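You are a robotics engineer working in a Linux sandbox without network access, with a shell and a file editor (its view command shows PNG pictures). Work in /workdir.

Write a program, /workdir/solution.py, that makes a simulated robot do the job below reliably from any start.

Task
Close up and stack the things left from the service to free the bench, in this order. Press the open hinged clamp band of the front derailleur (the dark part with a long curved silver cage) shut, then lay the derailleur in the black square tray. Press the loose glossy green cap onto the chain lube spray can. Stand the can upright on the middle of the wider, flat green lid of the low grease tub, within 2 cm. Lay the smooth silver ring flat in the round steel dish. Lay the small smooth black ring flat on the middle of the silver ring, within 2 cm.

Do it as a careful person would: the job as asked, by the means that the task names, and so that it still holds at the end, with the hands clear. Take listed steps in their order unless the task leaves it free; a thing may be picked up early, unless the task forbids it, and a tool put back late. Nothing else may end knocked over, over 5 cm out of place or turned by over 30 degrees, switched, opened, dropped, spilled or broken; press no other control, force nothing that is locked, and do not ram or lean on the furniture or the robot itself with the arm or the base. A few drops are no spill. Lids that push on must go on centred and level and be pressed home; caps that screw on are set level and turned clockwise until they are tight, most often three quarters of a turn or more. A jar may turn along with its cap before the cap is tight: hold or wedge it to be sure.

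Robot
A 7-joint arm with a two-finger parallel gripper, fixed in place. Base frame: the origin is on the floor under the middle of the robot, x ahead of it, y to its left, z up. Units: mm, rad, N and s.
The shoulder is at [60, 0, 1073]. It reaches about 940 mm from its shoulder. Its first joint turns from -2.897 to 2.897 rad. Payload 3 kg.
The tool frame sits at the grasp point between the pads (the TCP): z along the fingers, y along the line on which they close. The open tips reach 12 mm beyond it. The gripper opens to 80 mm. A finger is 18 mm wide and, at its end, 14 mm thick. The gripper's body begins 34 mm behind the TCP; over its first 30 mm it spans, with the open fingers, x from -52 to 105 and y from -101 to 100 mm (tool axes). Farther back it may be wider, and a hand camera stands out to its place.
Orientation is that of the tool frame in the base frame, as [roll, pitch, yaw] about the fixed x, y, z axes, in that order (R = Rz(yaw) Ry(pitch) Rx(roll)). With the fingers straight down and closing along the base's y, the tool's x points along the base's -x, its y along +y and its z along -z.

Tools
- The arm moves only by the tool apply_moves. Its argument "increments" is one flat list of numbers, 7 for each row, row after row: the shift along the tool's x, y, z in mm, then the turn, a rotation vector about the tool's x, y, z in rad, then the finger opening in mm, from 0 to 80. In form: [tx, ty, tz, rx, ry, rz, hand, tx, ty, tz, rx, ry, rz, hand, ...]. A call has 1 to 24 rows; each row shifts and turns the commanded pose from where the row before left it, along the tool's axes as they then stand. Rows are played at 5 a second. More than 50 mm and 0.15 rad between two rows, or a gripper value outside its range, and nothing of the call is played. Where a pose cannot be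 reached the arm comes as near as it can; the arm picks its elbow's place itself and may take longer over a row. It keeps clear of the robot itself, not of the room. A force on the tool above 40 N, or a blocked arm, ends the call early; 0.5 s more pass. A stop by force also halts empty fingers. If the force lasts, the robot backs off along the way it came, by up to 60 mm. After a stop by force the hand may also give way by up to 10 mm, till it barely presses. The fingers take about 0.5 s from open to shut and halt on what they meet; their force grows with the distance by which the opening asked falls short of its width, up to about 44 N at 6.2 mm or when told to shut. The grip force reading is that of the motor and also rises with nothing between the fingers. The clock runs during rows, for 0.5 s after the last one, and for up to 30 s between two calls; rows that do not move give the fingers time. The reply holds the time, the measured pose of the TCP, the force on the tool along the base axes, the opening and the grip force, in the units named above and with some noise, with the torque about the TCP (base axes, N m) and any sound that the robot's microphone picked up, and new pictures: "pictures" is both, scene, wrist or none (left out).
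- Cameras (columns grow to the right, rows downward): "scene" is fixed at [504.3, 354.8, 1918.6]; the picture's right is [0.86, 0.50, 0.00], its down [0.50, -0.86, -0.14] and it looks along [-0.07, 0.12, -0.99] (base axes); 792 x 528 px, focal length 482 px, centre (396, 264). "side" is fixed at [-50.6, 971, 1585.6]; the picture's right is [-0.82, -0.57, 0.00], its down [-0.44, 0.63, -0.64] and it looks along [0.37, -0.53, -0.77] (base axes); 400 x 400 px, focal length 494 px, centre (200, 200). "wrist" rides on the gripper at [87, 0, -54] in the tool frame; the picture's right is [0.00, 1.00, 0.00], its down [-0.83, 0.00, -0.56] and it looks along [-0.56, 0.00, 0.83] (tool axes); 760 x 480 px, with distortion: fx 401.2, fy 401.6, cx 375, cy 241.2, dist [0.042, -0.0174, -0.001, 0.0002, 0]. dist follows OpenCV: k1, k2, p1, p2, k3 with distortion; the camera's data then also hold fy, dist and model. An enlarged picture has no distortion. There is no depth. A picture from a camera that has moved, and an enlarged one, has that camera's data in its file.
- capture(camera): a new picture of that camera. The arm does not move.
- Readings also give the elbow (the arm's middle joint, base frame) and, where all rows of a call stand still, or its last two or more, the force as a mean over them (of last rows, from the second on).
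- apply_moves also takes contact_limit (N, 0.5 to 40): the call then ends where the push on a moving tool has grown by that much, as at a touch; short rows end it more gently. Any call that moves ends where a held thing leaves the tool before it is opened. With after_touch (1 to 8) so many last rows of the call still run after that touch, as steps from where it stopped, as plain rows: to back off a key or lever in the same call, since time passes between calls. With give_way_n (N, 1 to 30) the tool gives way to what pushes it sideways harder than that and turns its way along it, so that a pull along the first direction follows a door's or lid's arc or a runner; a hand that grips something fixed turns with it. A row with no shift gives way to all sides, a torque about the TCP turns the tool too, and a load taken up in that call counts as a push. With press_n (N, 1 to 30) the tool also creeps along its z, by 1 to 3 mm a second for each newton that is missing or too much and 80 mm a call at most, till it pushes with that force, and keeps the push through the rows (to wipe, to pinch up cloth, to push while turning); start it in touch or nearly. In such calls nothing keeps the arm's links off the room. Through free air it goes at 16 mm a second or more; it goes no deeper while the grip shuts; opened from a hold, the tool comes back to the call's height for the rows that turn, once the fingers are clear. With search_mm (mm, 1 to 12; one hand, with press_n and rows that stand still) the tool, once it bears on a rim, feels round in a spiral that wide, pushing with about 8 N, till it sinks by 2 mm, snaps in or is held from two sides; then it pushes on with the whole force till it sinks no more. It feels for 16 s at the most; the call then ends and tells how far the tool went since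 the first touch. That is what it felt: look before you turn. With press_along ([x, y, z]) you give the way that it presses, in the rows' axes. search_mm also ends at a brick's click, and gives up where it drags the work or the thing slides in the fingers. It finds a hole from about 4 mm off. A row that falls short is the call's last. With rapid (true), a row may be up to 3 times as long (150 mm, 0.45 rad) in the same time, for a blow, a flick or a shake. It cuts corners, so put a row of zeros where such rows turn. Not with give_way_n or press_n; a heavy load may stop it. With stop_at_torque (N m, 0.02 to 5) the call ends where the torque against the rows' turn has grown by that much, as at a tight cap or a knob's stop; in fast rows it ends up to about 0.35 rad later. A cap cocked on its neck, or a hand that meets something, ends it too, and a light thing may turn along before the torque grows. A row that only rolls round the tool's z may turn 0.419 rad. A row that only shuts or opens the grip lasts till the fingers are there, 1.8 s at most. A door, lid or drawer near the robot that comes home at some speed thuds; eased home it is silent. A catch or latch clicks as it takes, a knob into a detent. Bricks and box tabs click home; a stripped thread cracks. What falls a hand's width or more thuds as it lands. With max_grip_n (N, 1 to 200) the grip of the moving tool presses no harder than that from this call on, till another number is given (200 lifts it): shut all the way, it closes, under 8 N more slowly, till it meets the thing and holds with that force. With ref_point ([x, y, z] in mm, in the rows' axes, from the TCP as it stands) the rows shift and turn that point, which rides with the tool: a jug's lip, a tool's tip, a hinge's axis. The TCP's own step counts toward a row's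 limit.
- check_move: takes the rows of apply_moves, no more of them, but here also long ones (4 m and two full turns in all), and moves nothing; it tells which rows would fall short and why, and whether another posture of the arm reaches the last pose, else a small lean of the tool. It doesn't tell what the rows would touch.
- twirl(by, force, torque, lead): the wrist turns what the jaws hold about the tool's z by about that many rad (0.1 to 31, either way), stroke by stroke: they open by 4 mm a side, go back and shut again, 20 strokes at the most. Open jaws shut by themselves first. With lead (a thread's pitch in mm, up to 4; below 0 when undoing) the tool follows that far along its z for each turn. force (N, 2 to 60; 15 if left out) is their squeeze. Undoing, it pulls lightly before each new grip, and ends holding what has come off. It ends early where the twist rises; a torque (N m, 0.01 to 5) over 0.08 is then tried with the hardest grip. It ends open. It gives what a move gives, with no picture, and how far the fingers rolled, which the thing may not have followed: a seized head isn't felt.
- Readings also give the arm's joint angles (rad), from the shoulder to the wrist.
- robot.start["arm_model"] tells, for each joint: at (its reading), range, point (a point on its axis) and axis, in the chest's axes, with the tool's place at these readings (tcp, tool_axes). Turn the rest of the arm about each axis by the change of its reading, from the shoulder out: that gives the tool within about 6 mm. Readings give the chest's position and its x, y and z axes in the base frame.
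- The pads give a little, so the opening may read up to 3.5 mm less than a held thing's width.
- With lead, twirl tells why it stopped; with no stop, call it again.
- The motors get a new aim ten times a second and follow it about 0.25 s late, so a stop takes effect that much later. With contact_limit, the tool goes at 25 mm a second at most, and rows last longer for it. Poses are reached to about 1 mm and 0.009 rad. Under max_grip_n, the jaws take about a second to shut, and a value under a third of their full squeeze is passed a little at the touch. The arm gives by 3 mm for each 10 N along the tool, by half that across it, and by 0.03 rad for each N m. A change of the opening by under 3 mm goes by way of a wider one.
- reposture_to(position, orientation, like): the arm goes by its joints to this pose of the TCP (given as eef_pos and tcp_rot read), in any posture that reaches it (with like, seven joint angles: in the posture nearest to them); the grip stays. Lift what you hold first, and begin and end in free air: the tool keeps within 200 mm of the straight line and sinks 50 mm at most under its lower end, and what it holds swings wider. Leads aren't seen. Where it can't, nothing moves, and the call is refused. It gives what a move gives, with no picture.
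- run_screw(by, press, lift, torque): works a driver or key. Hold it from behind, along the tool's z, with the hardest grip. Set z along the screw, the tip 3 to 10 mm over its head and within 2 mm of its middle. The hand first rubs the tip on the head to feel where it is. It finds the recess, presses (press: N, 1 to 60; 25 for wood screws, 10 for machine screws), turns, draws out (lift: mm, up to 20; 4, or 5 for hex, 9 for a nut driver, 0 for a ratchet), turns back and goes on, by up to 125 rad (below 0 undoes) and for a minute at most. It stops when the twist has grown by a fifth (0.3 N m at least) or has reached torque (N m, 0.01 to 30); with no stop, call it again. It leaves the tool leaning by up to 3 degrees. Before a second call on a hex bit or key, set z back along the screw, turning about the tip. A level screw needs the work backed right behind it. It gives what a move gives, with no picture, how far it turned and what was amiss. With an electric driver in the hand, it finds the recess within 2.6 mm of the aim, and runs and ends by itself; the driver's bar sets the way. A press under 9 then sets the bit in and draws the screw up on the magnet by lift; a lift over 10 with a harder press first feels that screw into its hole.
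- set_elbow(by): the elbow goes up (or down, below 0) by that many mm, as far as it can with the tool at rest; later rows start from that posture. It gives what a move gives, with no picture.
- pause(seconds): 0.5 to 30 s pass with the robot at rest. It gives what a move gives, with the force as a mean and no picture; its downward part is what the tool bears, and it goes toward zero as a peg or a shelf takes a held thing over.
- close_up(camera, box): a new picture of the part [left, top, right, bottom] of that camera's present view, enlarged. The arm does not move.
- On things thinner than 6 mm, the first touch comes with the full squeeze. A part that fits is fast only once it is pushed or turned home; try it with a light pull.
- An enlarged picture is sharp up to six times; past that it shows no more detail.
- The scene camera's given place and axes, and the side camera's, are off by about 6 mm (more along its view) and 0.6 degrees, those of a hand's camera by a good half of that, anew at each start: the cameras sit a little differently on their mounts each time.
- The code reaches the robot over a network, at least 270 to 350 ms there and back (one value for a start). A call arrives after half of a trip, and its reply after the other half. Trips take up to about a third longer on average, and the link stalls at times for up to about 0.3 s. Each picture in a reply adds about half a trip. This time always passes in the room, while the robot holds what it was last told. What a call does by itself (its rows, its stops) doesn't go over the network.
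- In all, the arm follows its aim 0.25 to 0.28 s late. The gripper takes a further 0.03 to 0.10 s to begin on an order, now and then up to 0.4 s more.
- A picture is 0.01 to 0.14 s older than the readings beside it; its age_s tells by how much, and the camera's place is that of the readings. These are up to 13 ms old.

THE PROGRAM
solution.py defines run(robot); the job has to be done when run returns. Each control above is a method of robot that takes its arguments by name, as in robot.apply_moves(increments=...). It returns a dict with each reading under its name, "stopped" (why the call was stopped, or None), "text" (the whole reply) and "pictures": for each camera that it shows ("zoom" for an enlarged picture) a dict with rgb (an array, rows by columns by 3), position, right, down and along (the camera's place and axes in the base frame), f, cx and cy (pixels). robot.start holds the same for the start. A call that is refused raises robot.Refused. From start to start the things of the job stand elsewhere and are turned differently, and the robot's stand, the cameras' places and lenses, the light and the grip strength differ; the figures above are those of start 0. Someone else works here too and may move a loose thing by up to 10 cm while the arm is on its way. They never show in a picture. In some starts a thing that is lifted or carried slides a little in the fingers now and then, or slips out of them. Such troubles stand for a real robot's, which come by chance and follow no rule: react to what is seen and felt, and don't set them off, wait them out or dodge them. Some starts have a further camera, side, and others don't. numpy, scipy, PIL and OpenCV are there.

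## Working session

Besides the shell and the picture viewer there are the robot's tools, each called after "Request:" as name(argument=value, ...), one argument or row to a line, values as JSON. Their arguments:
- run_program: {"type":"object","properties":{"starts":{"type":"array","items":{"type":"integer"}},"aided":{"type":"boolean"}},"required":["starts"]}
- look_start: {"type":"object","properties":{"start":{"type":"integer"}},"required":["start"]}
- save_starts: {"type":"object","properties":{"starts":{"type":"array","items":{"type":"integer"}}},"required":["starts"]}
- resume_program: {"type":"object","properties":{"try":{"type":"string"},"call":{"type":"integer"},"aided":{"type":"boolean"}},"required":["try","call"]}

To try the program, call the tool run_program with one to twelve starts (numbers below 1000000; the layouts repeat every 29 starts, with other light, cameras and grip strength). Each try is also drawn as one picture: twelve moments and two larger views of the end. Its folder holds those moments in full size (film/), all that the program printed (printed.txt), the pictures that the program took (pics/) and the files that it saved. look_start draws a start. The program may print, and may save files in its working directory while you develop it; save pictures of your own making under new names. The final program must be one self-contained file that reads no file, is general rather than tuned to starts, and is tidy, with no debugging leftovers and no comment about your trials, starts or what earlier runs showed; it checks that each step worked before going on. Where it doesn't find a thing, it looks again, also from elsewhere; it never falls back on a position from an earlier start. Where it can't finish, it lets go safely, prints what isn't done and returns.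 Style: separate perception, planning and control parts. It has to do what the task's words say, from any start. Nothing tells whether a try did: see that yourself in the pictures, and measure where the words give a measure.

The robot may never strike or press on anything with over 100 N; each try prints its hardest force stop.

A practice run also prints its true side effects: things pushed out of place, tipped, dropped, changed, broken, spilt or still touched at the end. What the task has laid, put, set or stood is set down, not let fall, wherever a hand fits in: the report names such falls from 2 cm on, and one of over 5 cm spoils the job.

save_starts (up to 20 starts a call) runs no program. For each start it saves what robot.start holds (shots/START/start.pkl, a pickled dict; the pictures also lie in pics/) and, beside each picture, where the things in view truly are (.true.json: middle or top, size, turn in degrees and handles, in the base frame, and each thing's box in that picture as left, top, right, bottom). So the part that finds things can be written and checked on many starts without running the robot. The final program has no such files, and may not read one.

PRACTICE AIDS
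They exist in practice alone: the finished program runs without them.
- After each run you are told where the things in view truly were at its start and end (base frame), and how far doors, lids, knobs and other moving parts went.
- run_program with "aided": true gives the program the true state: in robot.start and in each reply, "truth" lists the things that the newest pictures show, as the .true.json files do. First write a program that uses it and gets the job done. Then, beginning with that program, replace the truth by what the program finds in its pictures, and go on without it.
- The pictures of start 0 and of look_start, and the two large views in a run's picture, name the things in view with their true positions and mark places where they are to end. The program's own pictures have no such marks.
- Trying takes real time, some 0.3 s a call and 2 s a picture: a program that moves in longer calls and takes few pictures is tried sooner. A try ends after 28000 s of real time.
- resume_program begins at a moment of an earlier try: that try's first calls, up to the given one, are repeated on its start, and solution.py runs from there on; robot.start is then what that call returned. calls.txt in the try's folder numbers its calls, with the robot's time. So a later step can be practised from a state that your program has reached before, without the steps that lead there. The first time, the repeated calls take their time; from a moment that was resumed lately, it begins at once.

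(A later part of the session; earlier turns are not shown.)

```bash
cd /workdir && wc -l src/*.py && cat dev/mk.sh && cat dev/x_max.py && ls runs | tail -20
```

```text
  136 src/p0_geometry.py
  830 src/p1_perception.py
  409 src/p2_planning.py
  442 src/p3_control.py
  189 src/p4_job.py
 2006 total
#!/bin/bash
cd /workdir
if [ "$1" = final ]; then cat src/p*.py > solution.py; else cat src/p*.py dev/debug.py "$@" > solution.py; fi
python -m py_compile solution.py && rm -rf __pycache__ && wc -l solution.py
_MAX_CALLS[0] = 260
054_start2
054_start21
054_start26
054_start5
055_start10
055_start13
055_start16
055_start2
055_start21
055_start26
056_start13
056_start2
056_start21
056_start27
057_start11
057_start14
057_start3
057_start4
057_start6
057_start8
```

```bash
cd /workdir && cat src/p0_geometry.py
```

```text
"""Clear a bicycle repair bench: derailleur, spray can with its cap, and two rings.

The file has five parts: geometry, perception, planning, control and the job itself.
Lengths are in mm, angles in rad and forces in N; poses are in the robot's base frame.
"""
import contextlib
import copy
import functools
import itertools
import math
from collections import namedtuple

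import cv2
import numpy as np
from scipy import fft, ndimage
from scipy.optimize import least_squares
from scipy.spatial import cKDTree
from scipy.spatial.transform import Rotation

# ======================================================================================
# Geometry
# ======================================================================================

UP = np.array([0.0, 0.0, 1.0])
BEARINGS = np.radians(np.arange(0, 360, 15))


def unit(v):
    v = np.asarray(v, float)
    return v / np.linalg.norm(v)


def rot(vector):
    return cv2.Rodrigues(np.asarray(vector, float))[0]


def rotvec(matrix):
    return Rotation.from_matrix(matrix).as_rotvec()


def about_z(angle):
    return rot([0.0, 0.0, angle])


def tipped(bearing, tilt):
    """Axes whose z is tilted from the vertical towards the bearing; y stays level."""
    return about_z(bearing) @ rot([0.0, tilt, 0.0])


def heading(angle):
    return np.array([math.cos(angle), math.sin(angle), 0.0])


def wrap(angle):
    return (angle + math.pi) % (2 * math.pi) - math.pi


def swing(a, b):
    """The smallest rotation that takes the unit vector a to b, as a rotation vector."""
    axis = np.cross(a, b)
    sine = np.linalg.norm(axis)
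    if sine < 1e-9:
        return np.zeros(3) if np.dot(a, b) > 0 else math.pi * unit(np.cross(a, [0.6, 0.8, 0.0]))
    return axis / sine * math.atan2(sine, np.dot(a, b))


def circle(radius, z, count):
    a = np.arange(count) * 2 * math.pi / count
    return np.column_stack([radius * np.cos(a), radius * np.sin(a), np.full(count, float(z))])


def lattice(*axes):
    return np.stack(np.meshgrid(*axes, indexing="ij"), -1).reshape(-1, len(axes)).astype(float)


def flat_distance(a, b):
    return math.hypot(a[0] - b[0], a[1] - b[1])


class Pose:
    """A rigid placement: position p and rotation matrix R."""

    def __init__(self, p=(0.0, 0.0, 0.0), R=None):
        self.p = np.array(p, float)
        self.R = np.eye(3) if R is None else np.array(R, float)

    def __matmul__(self, other):
        return Pose(self.p + self.R @ other.p, self.R @ other.R)

    def inverse(self):
        return Pose(-self.R.T @ self.p, self.R.T)

    def world(self, points):
        return np.asarray(points, float) @ self.R.T + self.p

    def local(self, points):
        return (np.asarray(points, float) - self.p) @ self.R

    def shifted(self, by):
        return Pose(self.p + by, self.R)

    def raised(self, by):
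        return self.shifted(UP * by)

    def at_height(self, z):
        return self.raised(z - self.p[2])

    def spun(self, angle):
        return Pose(self.p, self.R @ about_z(angle))

    def turned(self, vector, centre):
        turn = rot(vector)
        return Pose(centre + turn @ (self.p - centre), turn @ self.R)

    def gap(self, other):
        """Distance and angle to another pose."""
        return np.linalg.norm(self.p - other.p), np.linalg.norm(rotvec(self.R.T @ other.R))

    @property
    def axis(self):
        return self.R[:, 2]

    @property
    def tilt(self):
        return math.acos(np.clip(self.R[2, 2], -1, 1))

    @property
    def bearing(self):
        """The direction towards which the z axis leans."""
        return math.atan2(self.R[1, 2], self.R[0, 2])

    @property
    def yaw(self):
        return math.atan2(self.R[1, 0], self.R[0, 0])
```

```bash
cd /workdir && cat src/p4_job.py
```

```text
# ======================================================================================
# The job: each step, the check that it holds, and their order
# ======================================================================================

TRIES_A_STEP, TRIES_IN_ALL = 6, 24
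Step = namedtuple("Step", "name do holds")


class Job:
    def __init__(self, robot):
        self.handler = Handler(robot)
        self.arm, self.planner, self.bench = self.handler.arm, self.handler.planner, self.handler.bench
        self.steps = [Step("press the clamp band shut", self.shut_band, self.band_is_shut),
                      Step("lay the derailleur in the tray", self.lay_derailleur, self.derailleur_is_in_tray),
                      Step("press the cap onto the can", self.press_cap, self.cap_is_on),
                      Step("stand the can on the grease tub", self.stand_can, self.can_is_on_tub),
                      Step("lay the silver ring in the dish", self.lay_silver_ring, self.silver_ring_is_in_dish),
                      Step("lay the black ring on the silver ring", self.lay_black_ring, self.black_ring_is_on_silver)]
        self.done, self.doubted = set(), set()

    # ------------------------------------------------------------------------ the steps

    def shut_band(self):
        handler, arm = self.handler, self.arm
        handler.find(DERAILLEUR)
        arm.jaws = 0.0
        start = handler.approach(DERAILLEUR, lambda: self.planner.band_press(arm.pose), 55)
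        pose = self.bench.poses[DERAILLEUR]
        arm.settle(start)
        arm.play([Pose(pose.world(point), start.R) for point in band_stroke()[1:]], 15.0)
        pressed = Pose(pose.world(BAND_PRESSED), start.R)
        arm.move(arm.pose.raised(10), GUARDED_PACE)
        arm.creep(pressed.raised(10))
        touched = arm.feel(pressed.raised(-11), 10.0, 1.0)
        height = arm.pose.p[2] - pressed.p[2]
        handler.travel(arm.pose.raised(80))
        may_rock = DERAILLEUR in handler.dropped
        if not may_rock and (not touched or abs(height) > 3):
            raise Setback("the fingers did not come to rest on the shut band")

    def lay_derailleur(self):
        def place(hold):
            tray = self.bench.poses[TRAY]
            wheels = tray.local(clutter(self.handler.found_in[TRAY], tray.p + UP * 9, 125))
            inside = np.all(np.abs(wheels[:, :2]) < np.array(TRAY_INSIDE) - 10, axis=1)
            return self.planner.in_tray(hold, wheels[inside], self.arm.pose)

        if DERAILLEUR in self.handler.dropped and self.handler.find(DERAILLEUR).tilt < 0.15:
            self.shut_band()  # A fall may have sprung it.
        self.handler.find(TRAY)
        self.handler.take(DERAILLEUR, place, 90)
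        self.handler.put(TRAY, place, 60, 120)

    def centring_on(self, target, rise):
        return lambda hold: self.planner.centred(hold, target, rise, self.arm.pose)

    def press_cap(self):
        handler, arm, place = self.handler, self.arm, self.centring_on(CAN, CAP_SEAT)
        handler.find(CAN)
        handler.take(CAP, place, 60)
        seat = handler.approach(CAN, lambda: place(handler.hold), 48)
        handler.travel(seat.raised(48))
        arm.settle(seat.raised(42))
        unladen = arm.weight()
        if not self.cap_snaps_home(seat) and not self.can_comes_along(unladen):
            raise Setback("the cap did not go home")
        del self.bench.poses[CAN]
        handler.hold = Hold(CAPPED_CAN, handler.hold.grip, handler.hold.pose @ Pose(-UP * CAP_SEAT))
        handler.let_go(70)

    def cap_snaps_home(self, seat):
        """Set the cap on the can and press it, harder each time; tells whether it was heard to snap."""
        try:
            self.handler.set_down(seat)
            for force in (15.0, 23.0, 30.0):
                self.arm.feel(self.arm.pose.raised(-35), force, TOUCH_PACE)
                if self.arm.heard("snap"):
                    return True
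        except Setback as setback:
            print(f"pressing the cap: {setback}")
        return False

    def can_comes_along(self, unladen):
        """Try the cap with a light pull: when it is fast, the hand bears the can's weight."""
        arm = self.arm
        self.handler.check_hold()
        arm.settle(arm.pose.raised(8))
        fast = arm.weight() > unladen + 1.4
        if fast:
            arm.feel(arm.pose.raised(-20), 5.0, 1.0)
        return fast

    def stand_can(self):
        self.stack(CAPPED_CAN, TUB, TUB.height, 22, 70)

    def lay_silver_ring(self):
        self.stack(SILVER_RING, DISH, DISH_FLOOR, 75, 110)

    def lay_black_ring(self):
        self.stack(BLACK_RING, SILVER_RING, SILVER_RING.height, 55, 100)

    def stack(self, shape, target, top, rise, retreat):
        place = self.centring_on(target, top)
        self.handler.find(target)
        self.handler.take(shape, place, 55)
        self.handler.put(target, place, rise, retreat)

    # ------------------------------------------------------------------------ the checks

    def band_is_shut(self):
        """The band is looked at along its hinge, from the side on which nothing covers it."""
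        known = self.bench.poses[DERAILLEUR]
        self.handler.aim_camera(known.world(BAND_CENTRE), -known.R[:, 0])
        pose = self.handler.find(DERAILLEUR)
        return band_opening(self.handler.view, pose) < math.radians(7)

    def derailleur_is_in_tray(self):
        pose, tray = self.handler.find(DERAILLEUR), self.bench.poses.get(TRAY)
        return tray is not None and bool(np.all(np.abs(tray.local(pose.p)[:2]) < np.array(TRAY_INSIDE) - 15))

    def cap_is_on(self):
        pose = self.handler.find(CAPPED_CAN)
        if green_share(self.handler.view, pose, disc(24, 160)) < 0.3:
            self.bench.poses[CAN] = self.bench.poses.pop(CAPPED_CAN)
            self.bench.upset.add(CAP)
        return CAPPED_CAN in self.bench.poses

    def rests_on(self, shape, target, within):
        pose, under = self.handler.find(shape), self.bench.poses[target]
        return flat_distance(pose.p, under.p) < within and pose.p[2] > under.p[2] + 5 and pose.tilt < 0.08

    def can_is_on_tub(self):
        return self.rests_on(CAPPED_CAN, TUB, 10)

    def silver_ring_is_in_dish(self):
        return self.rests_on(SILVER_RING, DISH, 35)

    def black_ring_is_on_silver(self):
        return self.rests_on(BLACK_RING, SILVER_RING, 6)

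    # ------------------------------------------------------------------------ the order

    def undone(self):
        return [step for step in self.steps if step not in self.done]

    def review(self):
        """Find what was upset, look again at the steps that are in doubt, and reopen those that no longer hold."""
        for shape in list(self.bench.upset):
            self.handler.find(shape)
        for step in self.steps:
            if step in self.doubted & self.done and not step.holds():
                print(f"{step.name}: it no longer holds")
                self.done.remove(step)
            self.doubted.discard(step)

    def attempt(self, step):
        """Do a step and check it. Till it holds, the step before it is in doubt; after the last, the earlier ones."""
        self.doubted.update(self.steps[:self.steps.index(step)][-1:])
        step.do()
        if not step.holds():
            raise Setback("it does not hold")
        self.done.add(step)
        self.doubted = set() if self.undone() else set(self.steps[:-2])

    def work(self):
        self.handler.survey([CAN, CAP, TUB, DISH, SILVER_RING, BLACK_RING, TRAY, DERAILLEUR])
        tried = []
        for _ in range(TRIES_IN_ALL):
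            try:
                self.review()
                if not self.undone() or tried.count(self.undone()[0]) == TRIES_A_STEP:
                    return
                tried.append(self.undone()[0])
                self.attempt(tried[-1])
            except Setback as setback:
                print(f"{tried[-1].name}: {setback}")
                self.handler.recover()


def run(robot):
    job = Job(robot)
    try:
        job.work()
    except Exception as reason:  # Whatever ends the work, the hand must still be freed.
        print(f"Stopping: {reason}")
    job.handler.recover()
    print("Not done: " + "; ".join(step.name for step in job.undone()) if job.undone() else "All steps are done.")
```

```bash
cd /workdir && sed -n 1,430p src/p1_perception.py
```

```text
# ======================================================================================
# Perception: cameras, the shapes of the things, and finding those shapes in pictures
# ======================================================================================


def camera_pose(picture):
    axes = np.column_stack([picture["right"], picture["down"], picture["along"]])
    return Pose(picture["position"], Rotation.from_matrix(axes).as_matrix())


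class View:
    """One picture and its camera's pose as given; mount is a measured correction of that pose."""

    def __init__(self, picture, given=None, mount=None):
        self.rgb = picture["rgb"]
        self.height, self.width = self.rgb.shape[:2]
        self.given = given or camera_pose(picture)
        self.pose = self.given @ (mount or Pose())
        self.focal = np.array([picture["f"], picture.get("fy", picture["f"])])
        self.centre = np.array([picture["cx"], picture["cy"]]) - 0.5
        self.distortion = picture.get("dist")
        self.usable = np.zeros((self.height, self.width), np.float32)
        self.usable[3:-3, 3:-3] = 1
        self.tone = np.log(self.rgb.astype(np.float32) + 15)
        self.dish, self._slopes = None, None  # The dish's pose, where its wall is to be reckoned with.

    def project(self, points):
        c = self.pose.local(points)
        n = c[..., :2] / np.maximum(c[..., 2:], 1.0)
        if self.distortion is not None:
            k1, k2, p1, p2 = self.distortion[:4]
            x, y = n[..., 0], n[..., 1]
            r = np.minimum(x * x + y * y, 2.0)
            gain = 1 + k1 * r + k2 * r * r
            n = np.stack([x * gain + 2 * p1 * x * y + p2 * (r + 2 * x * x),
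                          y * gain + 2 * p2 * x * y + p1 * (r + 2 * y * y)], -1)
        return n * self.focal + self.centre

    def on_plane(self, pixels, z):
        n = (np.asarray(pixels, float).reshape(-1, 2) - self.centre) / self.focal
        if self.distortion is not None:
            n = cv2.undistortPoints(n[:, None], np.eye(3), np.array(self.distortion, float))[:, 0]
        rays = np.column_stack([n, np.ones(len(n))]) @ self.pose.R.T
        return self.pose.p + rays * ((z - self.pose.p[2]) / np.minimum(rays[:, 2:], -1e-3))

    def mm_per_pixel(self, points):
        return np.maximum(self.pose.local(points)[..., 2], 1.0) / self.focal[0]

    @staticmethod
    def sample(image, pixels):
        grid = np.clip(pixels, -9, 9000).astype(np.float32)
        grid = grid if grid.ndim == 3 else grid[:, None]
        values = cv2.remap(image, grid, None, cv2.INTER_LINEAR)
        return values.reshape(pixels.shape[:-1] + image.shape[2:])

    def sees(self, pixels):
        return self.sample(self.usable, pixels) > 0.99

    def hide(self, points, margin=4):
        """Leave out the part of the picture that the hull of these points covers."""
        points = points[self.pose.local(points)[:, 2] > 8]
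        if len(points) > 2:
            hull = cv2.convexHull(np.clip(self.project(points), -4000, 4000).astype(np.int32))
            cv2.fillConvexPoly(self.usable, hull, 0)
            cv2.polylines(self.usable, [hull], True, 0, 2 * margin)

    def without(self, points, margin):
        view = copy.copy(self)
        view.usable = self.usable.copy()
        view.hide(points, margin)
        return view

    def colours(self, points):
        """The colours at those of the points that are in view."""
        pixels = self.project(points)
        return self.sample(self.rgb, pixels)[self.sees(pixels)].astype(float) + 1

    @property
    def slopes(self):
        if self._slopes is None:
            self._slopes = tone_slopes(self.tone, 0.8)
        return self._slopes

    def from_above(self, corner, cells, step):
        """The picture laid flat on a level plane: its tones, and where they are usable."""
        grid = lattice(np.arange(cells[0]), np.arange(cells[1]), [0]) * step + corner
        pixels = self.project(grid).reshape(cells[0], cells[1], 2)
        shrink = step / float(np.median(self.mm_per_pixel(grid[::97])))
        tone = cv2.GaussianBlur(self.tone, (0, 0), 0.4 * shrink) if shrink > 1.2 else self.tone
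        return self.sample(tone, pixels), self.sees(pixels)


def tone_slopes(tone, sigma):
    """Slopes of the three colour tones along the columns and along the rows."""
    smooth = cv2.GaussianBlur(tone, (0, 0), sigma)
    return cv2.Scharr(smooth, -1, 1, 0, scale=1 / 32), cv2.Scharr(smooth, -1, 0, 1, scale=1 / 32)


# ---------------------------------------------------------------------------- shapes


def trace(corners, spacing, closed=True):
    """Points and tangents along a polyline."""
    corners = np.asarray(corners, float)
    if closed:
        corners = np.vstack([corners, corners[:1]])
    steps = np.diff(corners, axis=0)
    ends = np.cumsum(np.linalg.norm(steps, axis=1))
    along = np.arange(spacing / 2, ends[-1], spacing)
    side = np.searchsorted(ends, along)
    tangents = steps[side] / np.linalg.norm(steps[side], axis=1, keepdims=True)
    return corners[side + 1] - tangents * (ends[side] - along)[:, None], tangents


def level(corners, z):
    return np.column_stack([np.asarray(corners, float), np.full(len(corners), float(z))])


def oval(x, y, short, long, degrees, z):
    return Pose([x, y, z], about_z(math.radians(degrees))).world(circle(0.5, 0, 24) * [short, long, 1])


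def rounded_box(half_x, half_y, radius, z):
    arc = circle(radius, 0, 24)
    return np.vstack([arc[np.arange(6 * k, 6 * k + 7) % 24] + [sx * (half_x - radius), sy * (half_y - radius), z]
                      for k, (sx, sy) in enumerate([(1, 1), (-1, 1), (-1, -1), (1, -1)])])


def joined(traces):
    return np.vstack([t[0] for t in traces]), np.vstack([t[1] for t in traces])


class Turned:
    """A round thing: its section as (radius, height) corners, with the origin under its foot.

    rims are the circles that show as edges, walls the stretches whose outline shows, and
    marks the circles that are looked for from above.
    """

    def __init__(self, name, section, rims, walls, marks, looks_right):
        self.name, self.rims, self.walls, self.looks_right = name, rims, walls, looks_right
        self.radius, self.height = np.max(section, axis=0)
        self.turns, self.step = [0.0], min(1.6, self.radius / 14)
        self.marks = [(z, trace(circle(r, 0, 72), 0.7), 1.0) for r, z in marks]
        self.hull = np.vstack([circle(r, z, 20) for r, z in section if r > 0])
        self.parts = [self.hull]
        outline = np.vstack([section, trace(level(section, 0), 11)[0][:, :2]])
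        self.skin = np.vstack([circle(r, z, 1 + int(0.7 * r)) for r, z in outline])
        solid = np.zeros((int(self.height * 4) + 17, int(self.radius * 4) + 17), np.uint8)
        cv2.fillPoly(solid, [np.round(np.array(section) * 4 + 8).astype(np.int32)], 1)
        self._solid = solid > 0

    def blocks(self, points, eye, start=1.5):
        """Which of the points (own frame) the thing's own body hides from the eye."""
        rays = eye - points
        rays /= np.linalg.norm(rays, axis=1, keepdims=True)
        along = np.arange(start, math.hypot(2 * self.radius, self.height), 1.0)
        q = points[:, None] + rays[:, None] * along[None, :, None]
        row = np.clip(q[..., 2] * 4 + 8.5, 0, self._solid.shape[0] - 1).astype(int)
        column = np.clip(np.hypot(q[..., 0], q[..., 1]) * 4 + 8.5, 0, self._solid.shape[1] - 1).astype(int)
        return self._solid[row, column].sum(1) > 1

    def edges(self, eye):
        """Points and tangents (own frame) of the edges that show from the eye."""
        points, tangents = joined([trace(circle(r, z, 72), 1.2 + r / 25) for r, z in self.rims])
        outward = points * [1, 1, 0] / np.hypot(points[:, :1], points[:, 1:2])
        hidden = self.blocks(points + 0.5 * outward, eye) & self.blocks(points - 0.5 * outward, eye)
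        traces = [(points[~hidden], tangents[~hidden])]
        away, bearing = math.hypot(eye[0], eye[1]), math.atan2(eye[1], eye[0])
        for r0, z0, r1, z1 in self.walls:
            cosine = (r0 + (r1 - r0) * (eye[2] - z0) / (z1 - z0)) / max(away, 1e-6)
            for side in (-1, 1) if abs(cosine) < 0.95 else ():
                out = heading(bearing + side * math.acos(cosine))
                line, along = trace([out * r0 + UP * z0, out * r1 + UP * z1], 2.0, closed=False)
                hidden = self.blocks(line + out, eye)
                traces.append((line[~hidden], along[~hidden]))
        return joined(traces)


class Rounded(Turned):
    """A convex, glossy round thing: its highlights wander, so only its outline and rims count."""

    def __init__(self, name, section, rims, marks, looks_right):
        super().__init__(name, section, rims, [], marks, looks_right)
        self._surface = np.vstack([circle(r, z, 90) for r, z in section if r > 0])

    def edges(self, eye):
        middle = UP * self.height / 2
        rays = (self._surface - eye) @ rot(swing(UP, unit(middle - eye)))
        flat = rays[:, :2] / np.maximum(rays[:, 2:], 30) * max(np.linalg.norm(middle - eye), 30)
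        order = cv2.convexHull(flat.astype(np.float32), returnPoints=False)[:, 0]
        order = np.append(order, order[0])
        ends = np.append(0, np.cumsum(np.linalg.norm(np.diff(flat[order], axis=0), axis=1)))
        along = np.arange(0.5, ends[-1] - 0.5, 1.5)
        before, after = (np.column_stack([np.interp(along + k, ends, c) for c in self._surface[order].T])
                         for k in (-0.5, 0.5))
        outline = (before + after) / 2, (after - before) / np.linalg.norm(after - before, axis=1, keepdims=True)
        return joined([outline, super().edges(eye)]) if self.rims else outline


class Outlined:
    """A thing known by lines on it; marks are the level ones that are looked for from above."""

    def __init__(self, name, lines, marks, parts, turns, step, looks_right):
        self.name, self.marks, self.turns, self.step, self.looks_right = name, marks, turns, step, looks_right
        self.parts = parts
        self.hull = self.skin = np.vstack(parts)
        self._edges = joined(lines)
        self.radius = np.hypot(self.hull[:, 0], self.hull[:, 1]).max()
        self.height = self.hull[:, 2].max()

    def edges(self, eye):
        return self._edges


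def brightness(view, pose, points):
    colours = view.colours(pose.world(points))
    return colours.mean(1) if len(colours) > 3 else np.full(1, np.nan)


def is_green(colours):
    return (colours[..., 1] > 1.16 * colours[..., 0] + 3) & (colours[..., 1] > 1.06 * colours[..., 2] + 2)


def green_share(view, pose, points):
    colours = view.colours(pose.world(points))
    return is_green(colours).mean() if len(colours) > 3 else np.nan


def disc(radius, z):
    return np.vstack([circle(radius * k / 4, z, 10 * k) for k in range(1, 5)])


def looks_black_ring(view, pose):
    """Its glossy top may shine, so it is told by being thin: the ground shows in and around it."""
    close, apart = (np.median(brightness(view, pose, circle(r, 10, 40))) for r in (21, 28))
    hole = np.percentile(brightness(view, pose, disc(10, 10)), 80)
    return 0.68 < close / apart < 1.05 and 0.78 < close / hole < 1.45


def looks_silver_ring(view, pose):
    band = brightness(view, pose, circle(18.5, 12, 40))
    around = np.median(brightness(view, pose, circle(31, 6, 40)))
    return np.percentile(band, 20) > 0.5 * around and not green_share(view, pose, circle(18.5, 12, 40)) > 0.3


def looks_dish(view, pose):
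    return np.median(brightness(view, pose, disc(50, 13))) > 0.8 * np.median(brightness(view, pose, circle(88, 20, 60)))


def looks_cap(view, pose):
    return green_share(view, pose, disc(24, 30)) > 0.55


def looks_tub(view, pose):
    return green_share(view, pose, circle(38, 49, 60)) > 0.8


def looks_can(view, pose):
    nozzle = np.median(brightness(view, pose, disc(6, 161)))
    return nozzle > 70 and not green_share(view, pose, disc(24, 142)) > 0.4


def looks_capped_can(view, pose):
    return green_share(view, pose, disc(24, 160)) > 0.55


def looks_tray(view, pose):
    inside = np.median(brightness(view, pose, lattice(np.arange(-70, 71, 14), np.arange(-84, 85, 14), [25])))
    return inside < 0.75 * np.median(brightness(view, pose, trace(rounded_box(108, 124, 20, 25), 8)[0]))


def looks_derailleur(view, pose):
    return np.median(brightness(view, pose, lattice([-6, 0, 6, 12], np.arange(-42, 25, 5), [12]))) < 170


RING_BORE = 14.5


def ring_shape(name, outer, height, looks_right, inner=RING_BORE):
    section = [(inner, 0), (outer, 0), (outer, height), (inner, height)]
    top = [(inner, height), (outer, height)]
    return Turned(name, section, top + [(inner, 0), (outer, 0)], [(outer, 0, outer, height)], top, looks_right)


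BLACK_RING = ring_shape("black ring", 17.35, 9.8, looks_black_ring)
SILVER_RING = ring_shape("silver ring", 22.1, 11.8, looks_silver_ring)
RINGS = (SILVER_RING, BLACK_RING)
DISH_FLOOR = 13.2
DISH = Turned("steel dish", [(0, 0), (64, 0), (74.2, 41.6), (72, 41.6), (63.2, 12.7), (0, 12.7)],
              [(74.2, 41.6), (63.2, 12.7)], [], [(74.2, 41.6), (63.2, 12.7)], looks_dish)
CAP_SECTION = [(32.5, 0), (31.7, 41), (31.3, 42.9), (30.2, 44.5), (28.6, 45.6), (26.7, 46), (0, 46)]
CAP = Rounded("green cap", [(0, 0)] + CAP_SECTION, [], [(31.5, 43)], looks_cap)
TUB = Turned("grease tub", [(0, 0), (39, 0), (39, 35), (43, 35), (43, 47.5), (42, 49), (0, 49)],
             [(42.5, 48.6), (38.9, 1.5)], [(39, 0, 39, 35)], [(42.5, 48.5)], looks_tub)
CAN = Turned("spray can", [(0, 0), (32.6, 0), (32.6, 125), (24, 141), (16.5, 146), (16.5, 149.5), (8, 149.5),
                           (8, 161.5), (0, 161.5)],
             [(32.7, 0), (32.5, 124), (16.2, 149.4), (13.1, 149.5), (7.8, 160)], [(32.6, 3, 32.6, 123)],
             [(32.6, 2), (32.5, 124), (16.2, 149.5), (13.1, 149.5), (7.8, 160)], looks_can)
CAP_SEAT = 130.3
CAPPED_CAN = Rounded("capped spray can", [(0, 0), (32.6, 0)] + [(r, CAP_SEAT + z) for r, z in CAP_SECTION],
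                     [(32.6, CAP_SEAT)], [(31.5, 173), (32.6, 2)], looks_capped_can)

TRAY_FLOOR, TRAY_RIM, TRAY_INSIDE = 3.5, 34.0, (73.0, 88.0)
TRAY = Outlined("black tray",
                [trace(rounded_box(87.5, 102.8, 13, TRAY_RIM), 4), trace(rounded_box(81.7, 97, 13, TRAY_RIM), 8)],
                [(TRAY_RIM, trace(rounded_box(87.5, 102.8, 13, 0), 1.5), 1.0)],
                [np.vstack([trace(rounded_box(73 + k, 88 + k, 13, z), 8)[0] for k, z in [(3, 3), (9, 34), (15, 34)]])],
                np.radians(np.arange(0, 180, 3)), 2.5, looks_tray)

# The derailleur's frame: z up from its foot, x along the clamp's hinge towards the cage.
HINGE = np.array([-26.2, -22.7, 17.0])
BAND_CENTRE, BAND_RADIUS, BAND_WIDTH = np.array([-26.2, -4.7, 17.3]), 17.2, 16.0
CAGE_TOP = [(-1.4, -85.5), (-4.9, -78.9), (18.6, -65.5), (21.5, -57.5), (34.9, -37.5), (45.2, -13.1), (49.9, 13.2),
            (47.2, 31.4), (37.7, 44.3), (40.4, 52.0), (51.8, 53.2), (65.2, 48.9), (69.1, 42.2), (66.0, 8.0),
            (56.9, -27.5), (40.5, -56.0), (19.8, -74.9)]
CAGE_HOLES = [(51.3, 43.0, 6.1, 21.9, 77), (56.6, 19.4, 8.0, 20.6, 4), (54.1, -6.2, 6.6, 6.6, 0),
              (50.3, -23.9, 6.7, 6.7, 0), (37.9, -45.8, 9.8, 24.8, 144)]
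CAGE_LOW = [(-16.2, -92.0), (-20.2, -84.8), (3.8, -70.7), (6.3, -62.4), (19.5, -41.5), (29.5, -15.0), (34.3, 11.0),
            (31.8, 27.0), (22.3, 40.0), (25.0, 48.5)]
FOOT = [(-12.5, -30), (-9, -43), (-3, -50.5), (4, -52.2), (11, -50), (17, -42), (22, -30), (26, -10), (26, 5),
        (22, 18), (16, 29), (8, 34), (0, 34)]
CABLE_ARM = [(34, 52), (31, 62), (29.5, 75), (30.5, 88), (34.5, 102), (38, 114), (38, 126)]


def derailleur_shape():
    cage = [level(CAGE_TOP, 51.7)] + [oval(*hole, 51.7) for hole in CAGE_HOLES]
    screws = [oval(-3.5, y, 7.4, 7.4, 0, 27.5) for y in (12, 27.3)]
    low = trace(level(CAGE_LOW, 34.5), 2.0, closed=False)
    foot = trace(level(FOOT, 6), 2.0, closed=False)
    lines = [trace(loop, 1.5) for loop in cage + screws + [oval(4.7, -9.6, 15.2, 15.2, 0, 5.5)]] + [low, foot]
    marks = [(51.7, joined([trace(loop, 1.0) for loop in cage]), 3.0), (34.5, low, 1.0)]
    top, under, base, arm = (trace(level(line, z), 8)[0] for line, z in
                             [(CAGE_TOP, 52), (CAGE_LOW, 33), (FOOT, 0), (CABLE_ARM, 36)])
    parts = [np.vstack([top, under, base]), np.vstack([arm - [4, 0, 0], arm + [4, 0, 5]]),
             lattice([-35, -19], [-24, -12, 0, 12, 22], [0, 17, 34])]
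    return Outlined("derailleur", lines, marks, parts, np.radians(np.arange(0, 360, 4)), 1.6, looks_derailleur)


DERAILLEUR = derailleur_shape()


def band_edges(angle):
    """The edges of the clamp's hinged half (derailleur's frame) when it is open by the angle."""
    arc = [BAND_CENTRE - HINGE + BAND_RADIUS * np.array([0, math.cos(a), math.sin(a)])
           for a in np.radians(np.arange(170, 14, -5))]
    side, lug = np.array([BAND_WIDTH / 2, 0, 0]), np.array([0, 45.0, 4.5])
    points, tangents = joined([trace(np.vstack([arc, lug]) + k * side, 1.0, closed=False) for k in (-1, 1)]
                              + [trace([lug - side, lug + side], 0.7, closed=False)])
    hinge = Pose(HINGE, rot([angle, 0, 0]))
    return hinge.world(points), tangents @ hinge.R.T


def finger_hulls(opening):
    """Corners (tool frame) of the tip and of the shank of each finger."""
    half = opening / 2
    tip = lattice([-9.5, 9.5], [half - 1, half + 14], [-8, 11])
    shank = np.vstack([lattice([-10, 10], [half, half + 15], [-6]), lattice([-11, 11], [half + 3, half + 29], [-36])])
    return [hull * [1, side, 1] for side in (-1, 1) for hull in (tip, shank)]


# ---------------------------------------------------------------------------- fitting


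def behind_dish_wall(view, points):
    """Which points lie on one side of the dish's wall while the sight line passes its rim on the other."""
    points, eye = view.dish.local(points), view.dish.local(view.pose.p)
    at_rim = points + (eye - points) * (DISH.height - points[:, 2:]) / (eye[2] - points[:, 2:])
    within, over = np.hypot(*points.T[:2]) < 54 + 0.48 * points[:, 2], np.hypot(*at_rim.T[:2]) < DISH.radius
    return (points[:, 2] < DISH.height) & (within != over)


def edge_profiles(view, points, tangents, offsets):
    """Edge strength across the projected edges, at offsets in mm, for the points in view."""
    pixels = view.project(points)
    along = view.project(points + 0.3 * tangents) - pixels
    scale = view.mm_per_pixel(points)
    length = np.linalg.norm(along, axis=1)
    keep = view.sees(pixels) & (length * scale > 0.05)
    if view.dish is not None:
        keep &= ~behind_dish_wall(view, points)
    if not keep.any():
        return keep, None, None, None, None
    pixels, scale, along = pixels[keep], scale[keep], along[keep] / length[keep, None]
    normals = along[:, ::-1] * [1, -1]
    spots = pixels[:, None] + normals[:, None] * (offsets[None, :] / scale[:, None])[..., None]
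    gx, gy = (view.sample(slope, spots) for slope in view.slopes)
    across = np.linalg.norm(gx * normals[:, None, :1] + gy * normals[:, None, 1:], axis=2)
    askew = np.linalg.norm(gx * along[:, None, :1] + gy * along[:, None, 1:], axis=2)
    return keep, pixels, normals, scale, np.maximum(across - 1.5 * askew, 0) * view.sees(spots)


def saturated(strength):
    return strength ** 2 / (strength ** 2 + 0.025 ** 2)


def support(view, points, tangents, slack=0.5):
    """How well the picture bears out these edges (0 to 1), and the share of them in view."""
    slack = max(slack, 0.7 * float(np.median(view.mm_per_pixel(points))))
    keep, _, _, _, strength = edge_profiles(view, points, tangents, np.linspace(-slack, slack, 5))
    return (float(saturated(strength.max(1)).mean()) if keep.any() else 0.0), float(keep.mean())


def shape_support(view, shape, pose, slack=0.5):
    points, tangents = shape.edges(pose.local(view.pose.p))
    return support(view, pose.world(points), tangents @ pose.R.T, slack)


def edge_matches(view, shape, pose, reach):
    """For the shape's edge points, the nearest clear edge of the picture within reach."""
    points, tangents = shape.edges(pose.local(view.pose.p))
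    if len(points) < 8:
        return None
    reach = max(reach, 1.5 * float(view.mm_per_pixel(pose.world(points.mean(0)))))
    offsets = np.linspace(-reach, reach, 31)
    keep, pixels, normals, scale, strength = edge_profiles(view, pose.world(points), tangents @ pose.R.T, offsets)
    if keep.sum() < 8:
        return None
    before, at, after = strength[:, :-2], strength[:, 1:-1], strength[:, 2:]
    merit = ((at > before) & (at >= after)) * np.sqrt(at) * saturated(at) * np.exp(-(offsets[1:-1] / reach) ** 2)
    rows, best = np.arange(len(at)), merit.argmax(1)
    before, at, after = before[rows, best], at[rows, best], after[rows, best]
    fraction = np.clip(0.5 * (after - before) / np.maximum(2 * at - before - after, 1e-9), -0.5, 0.5)
    shift = (offsets[1:-1][best] + fraction * (offsets[1] - offsets[0])) / scale
    weight = np.sqrt(saturated(at)) * (merit[rows, best] > 0) * scale
    return view, points[keep], pixels + normals * shift[:, None], normals * weight[:, None]


FROM_NEAR, FROM_AFAR = (3.0, 1.5, 0.8), (10.0, 10.0, 5.0, 3.0, 1.5, 0.8)
ANY_MOVE = np.eye(6)
```

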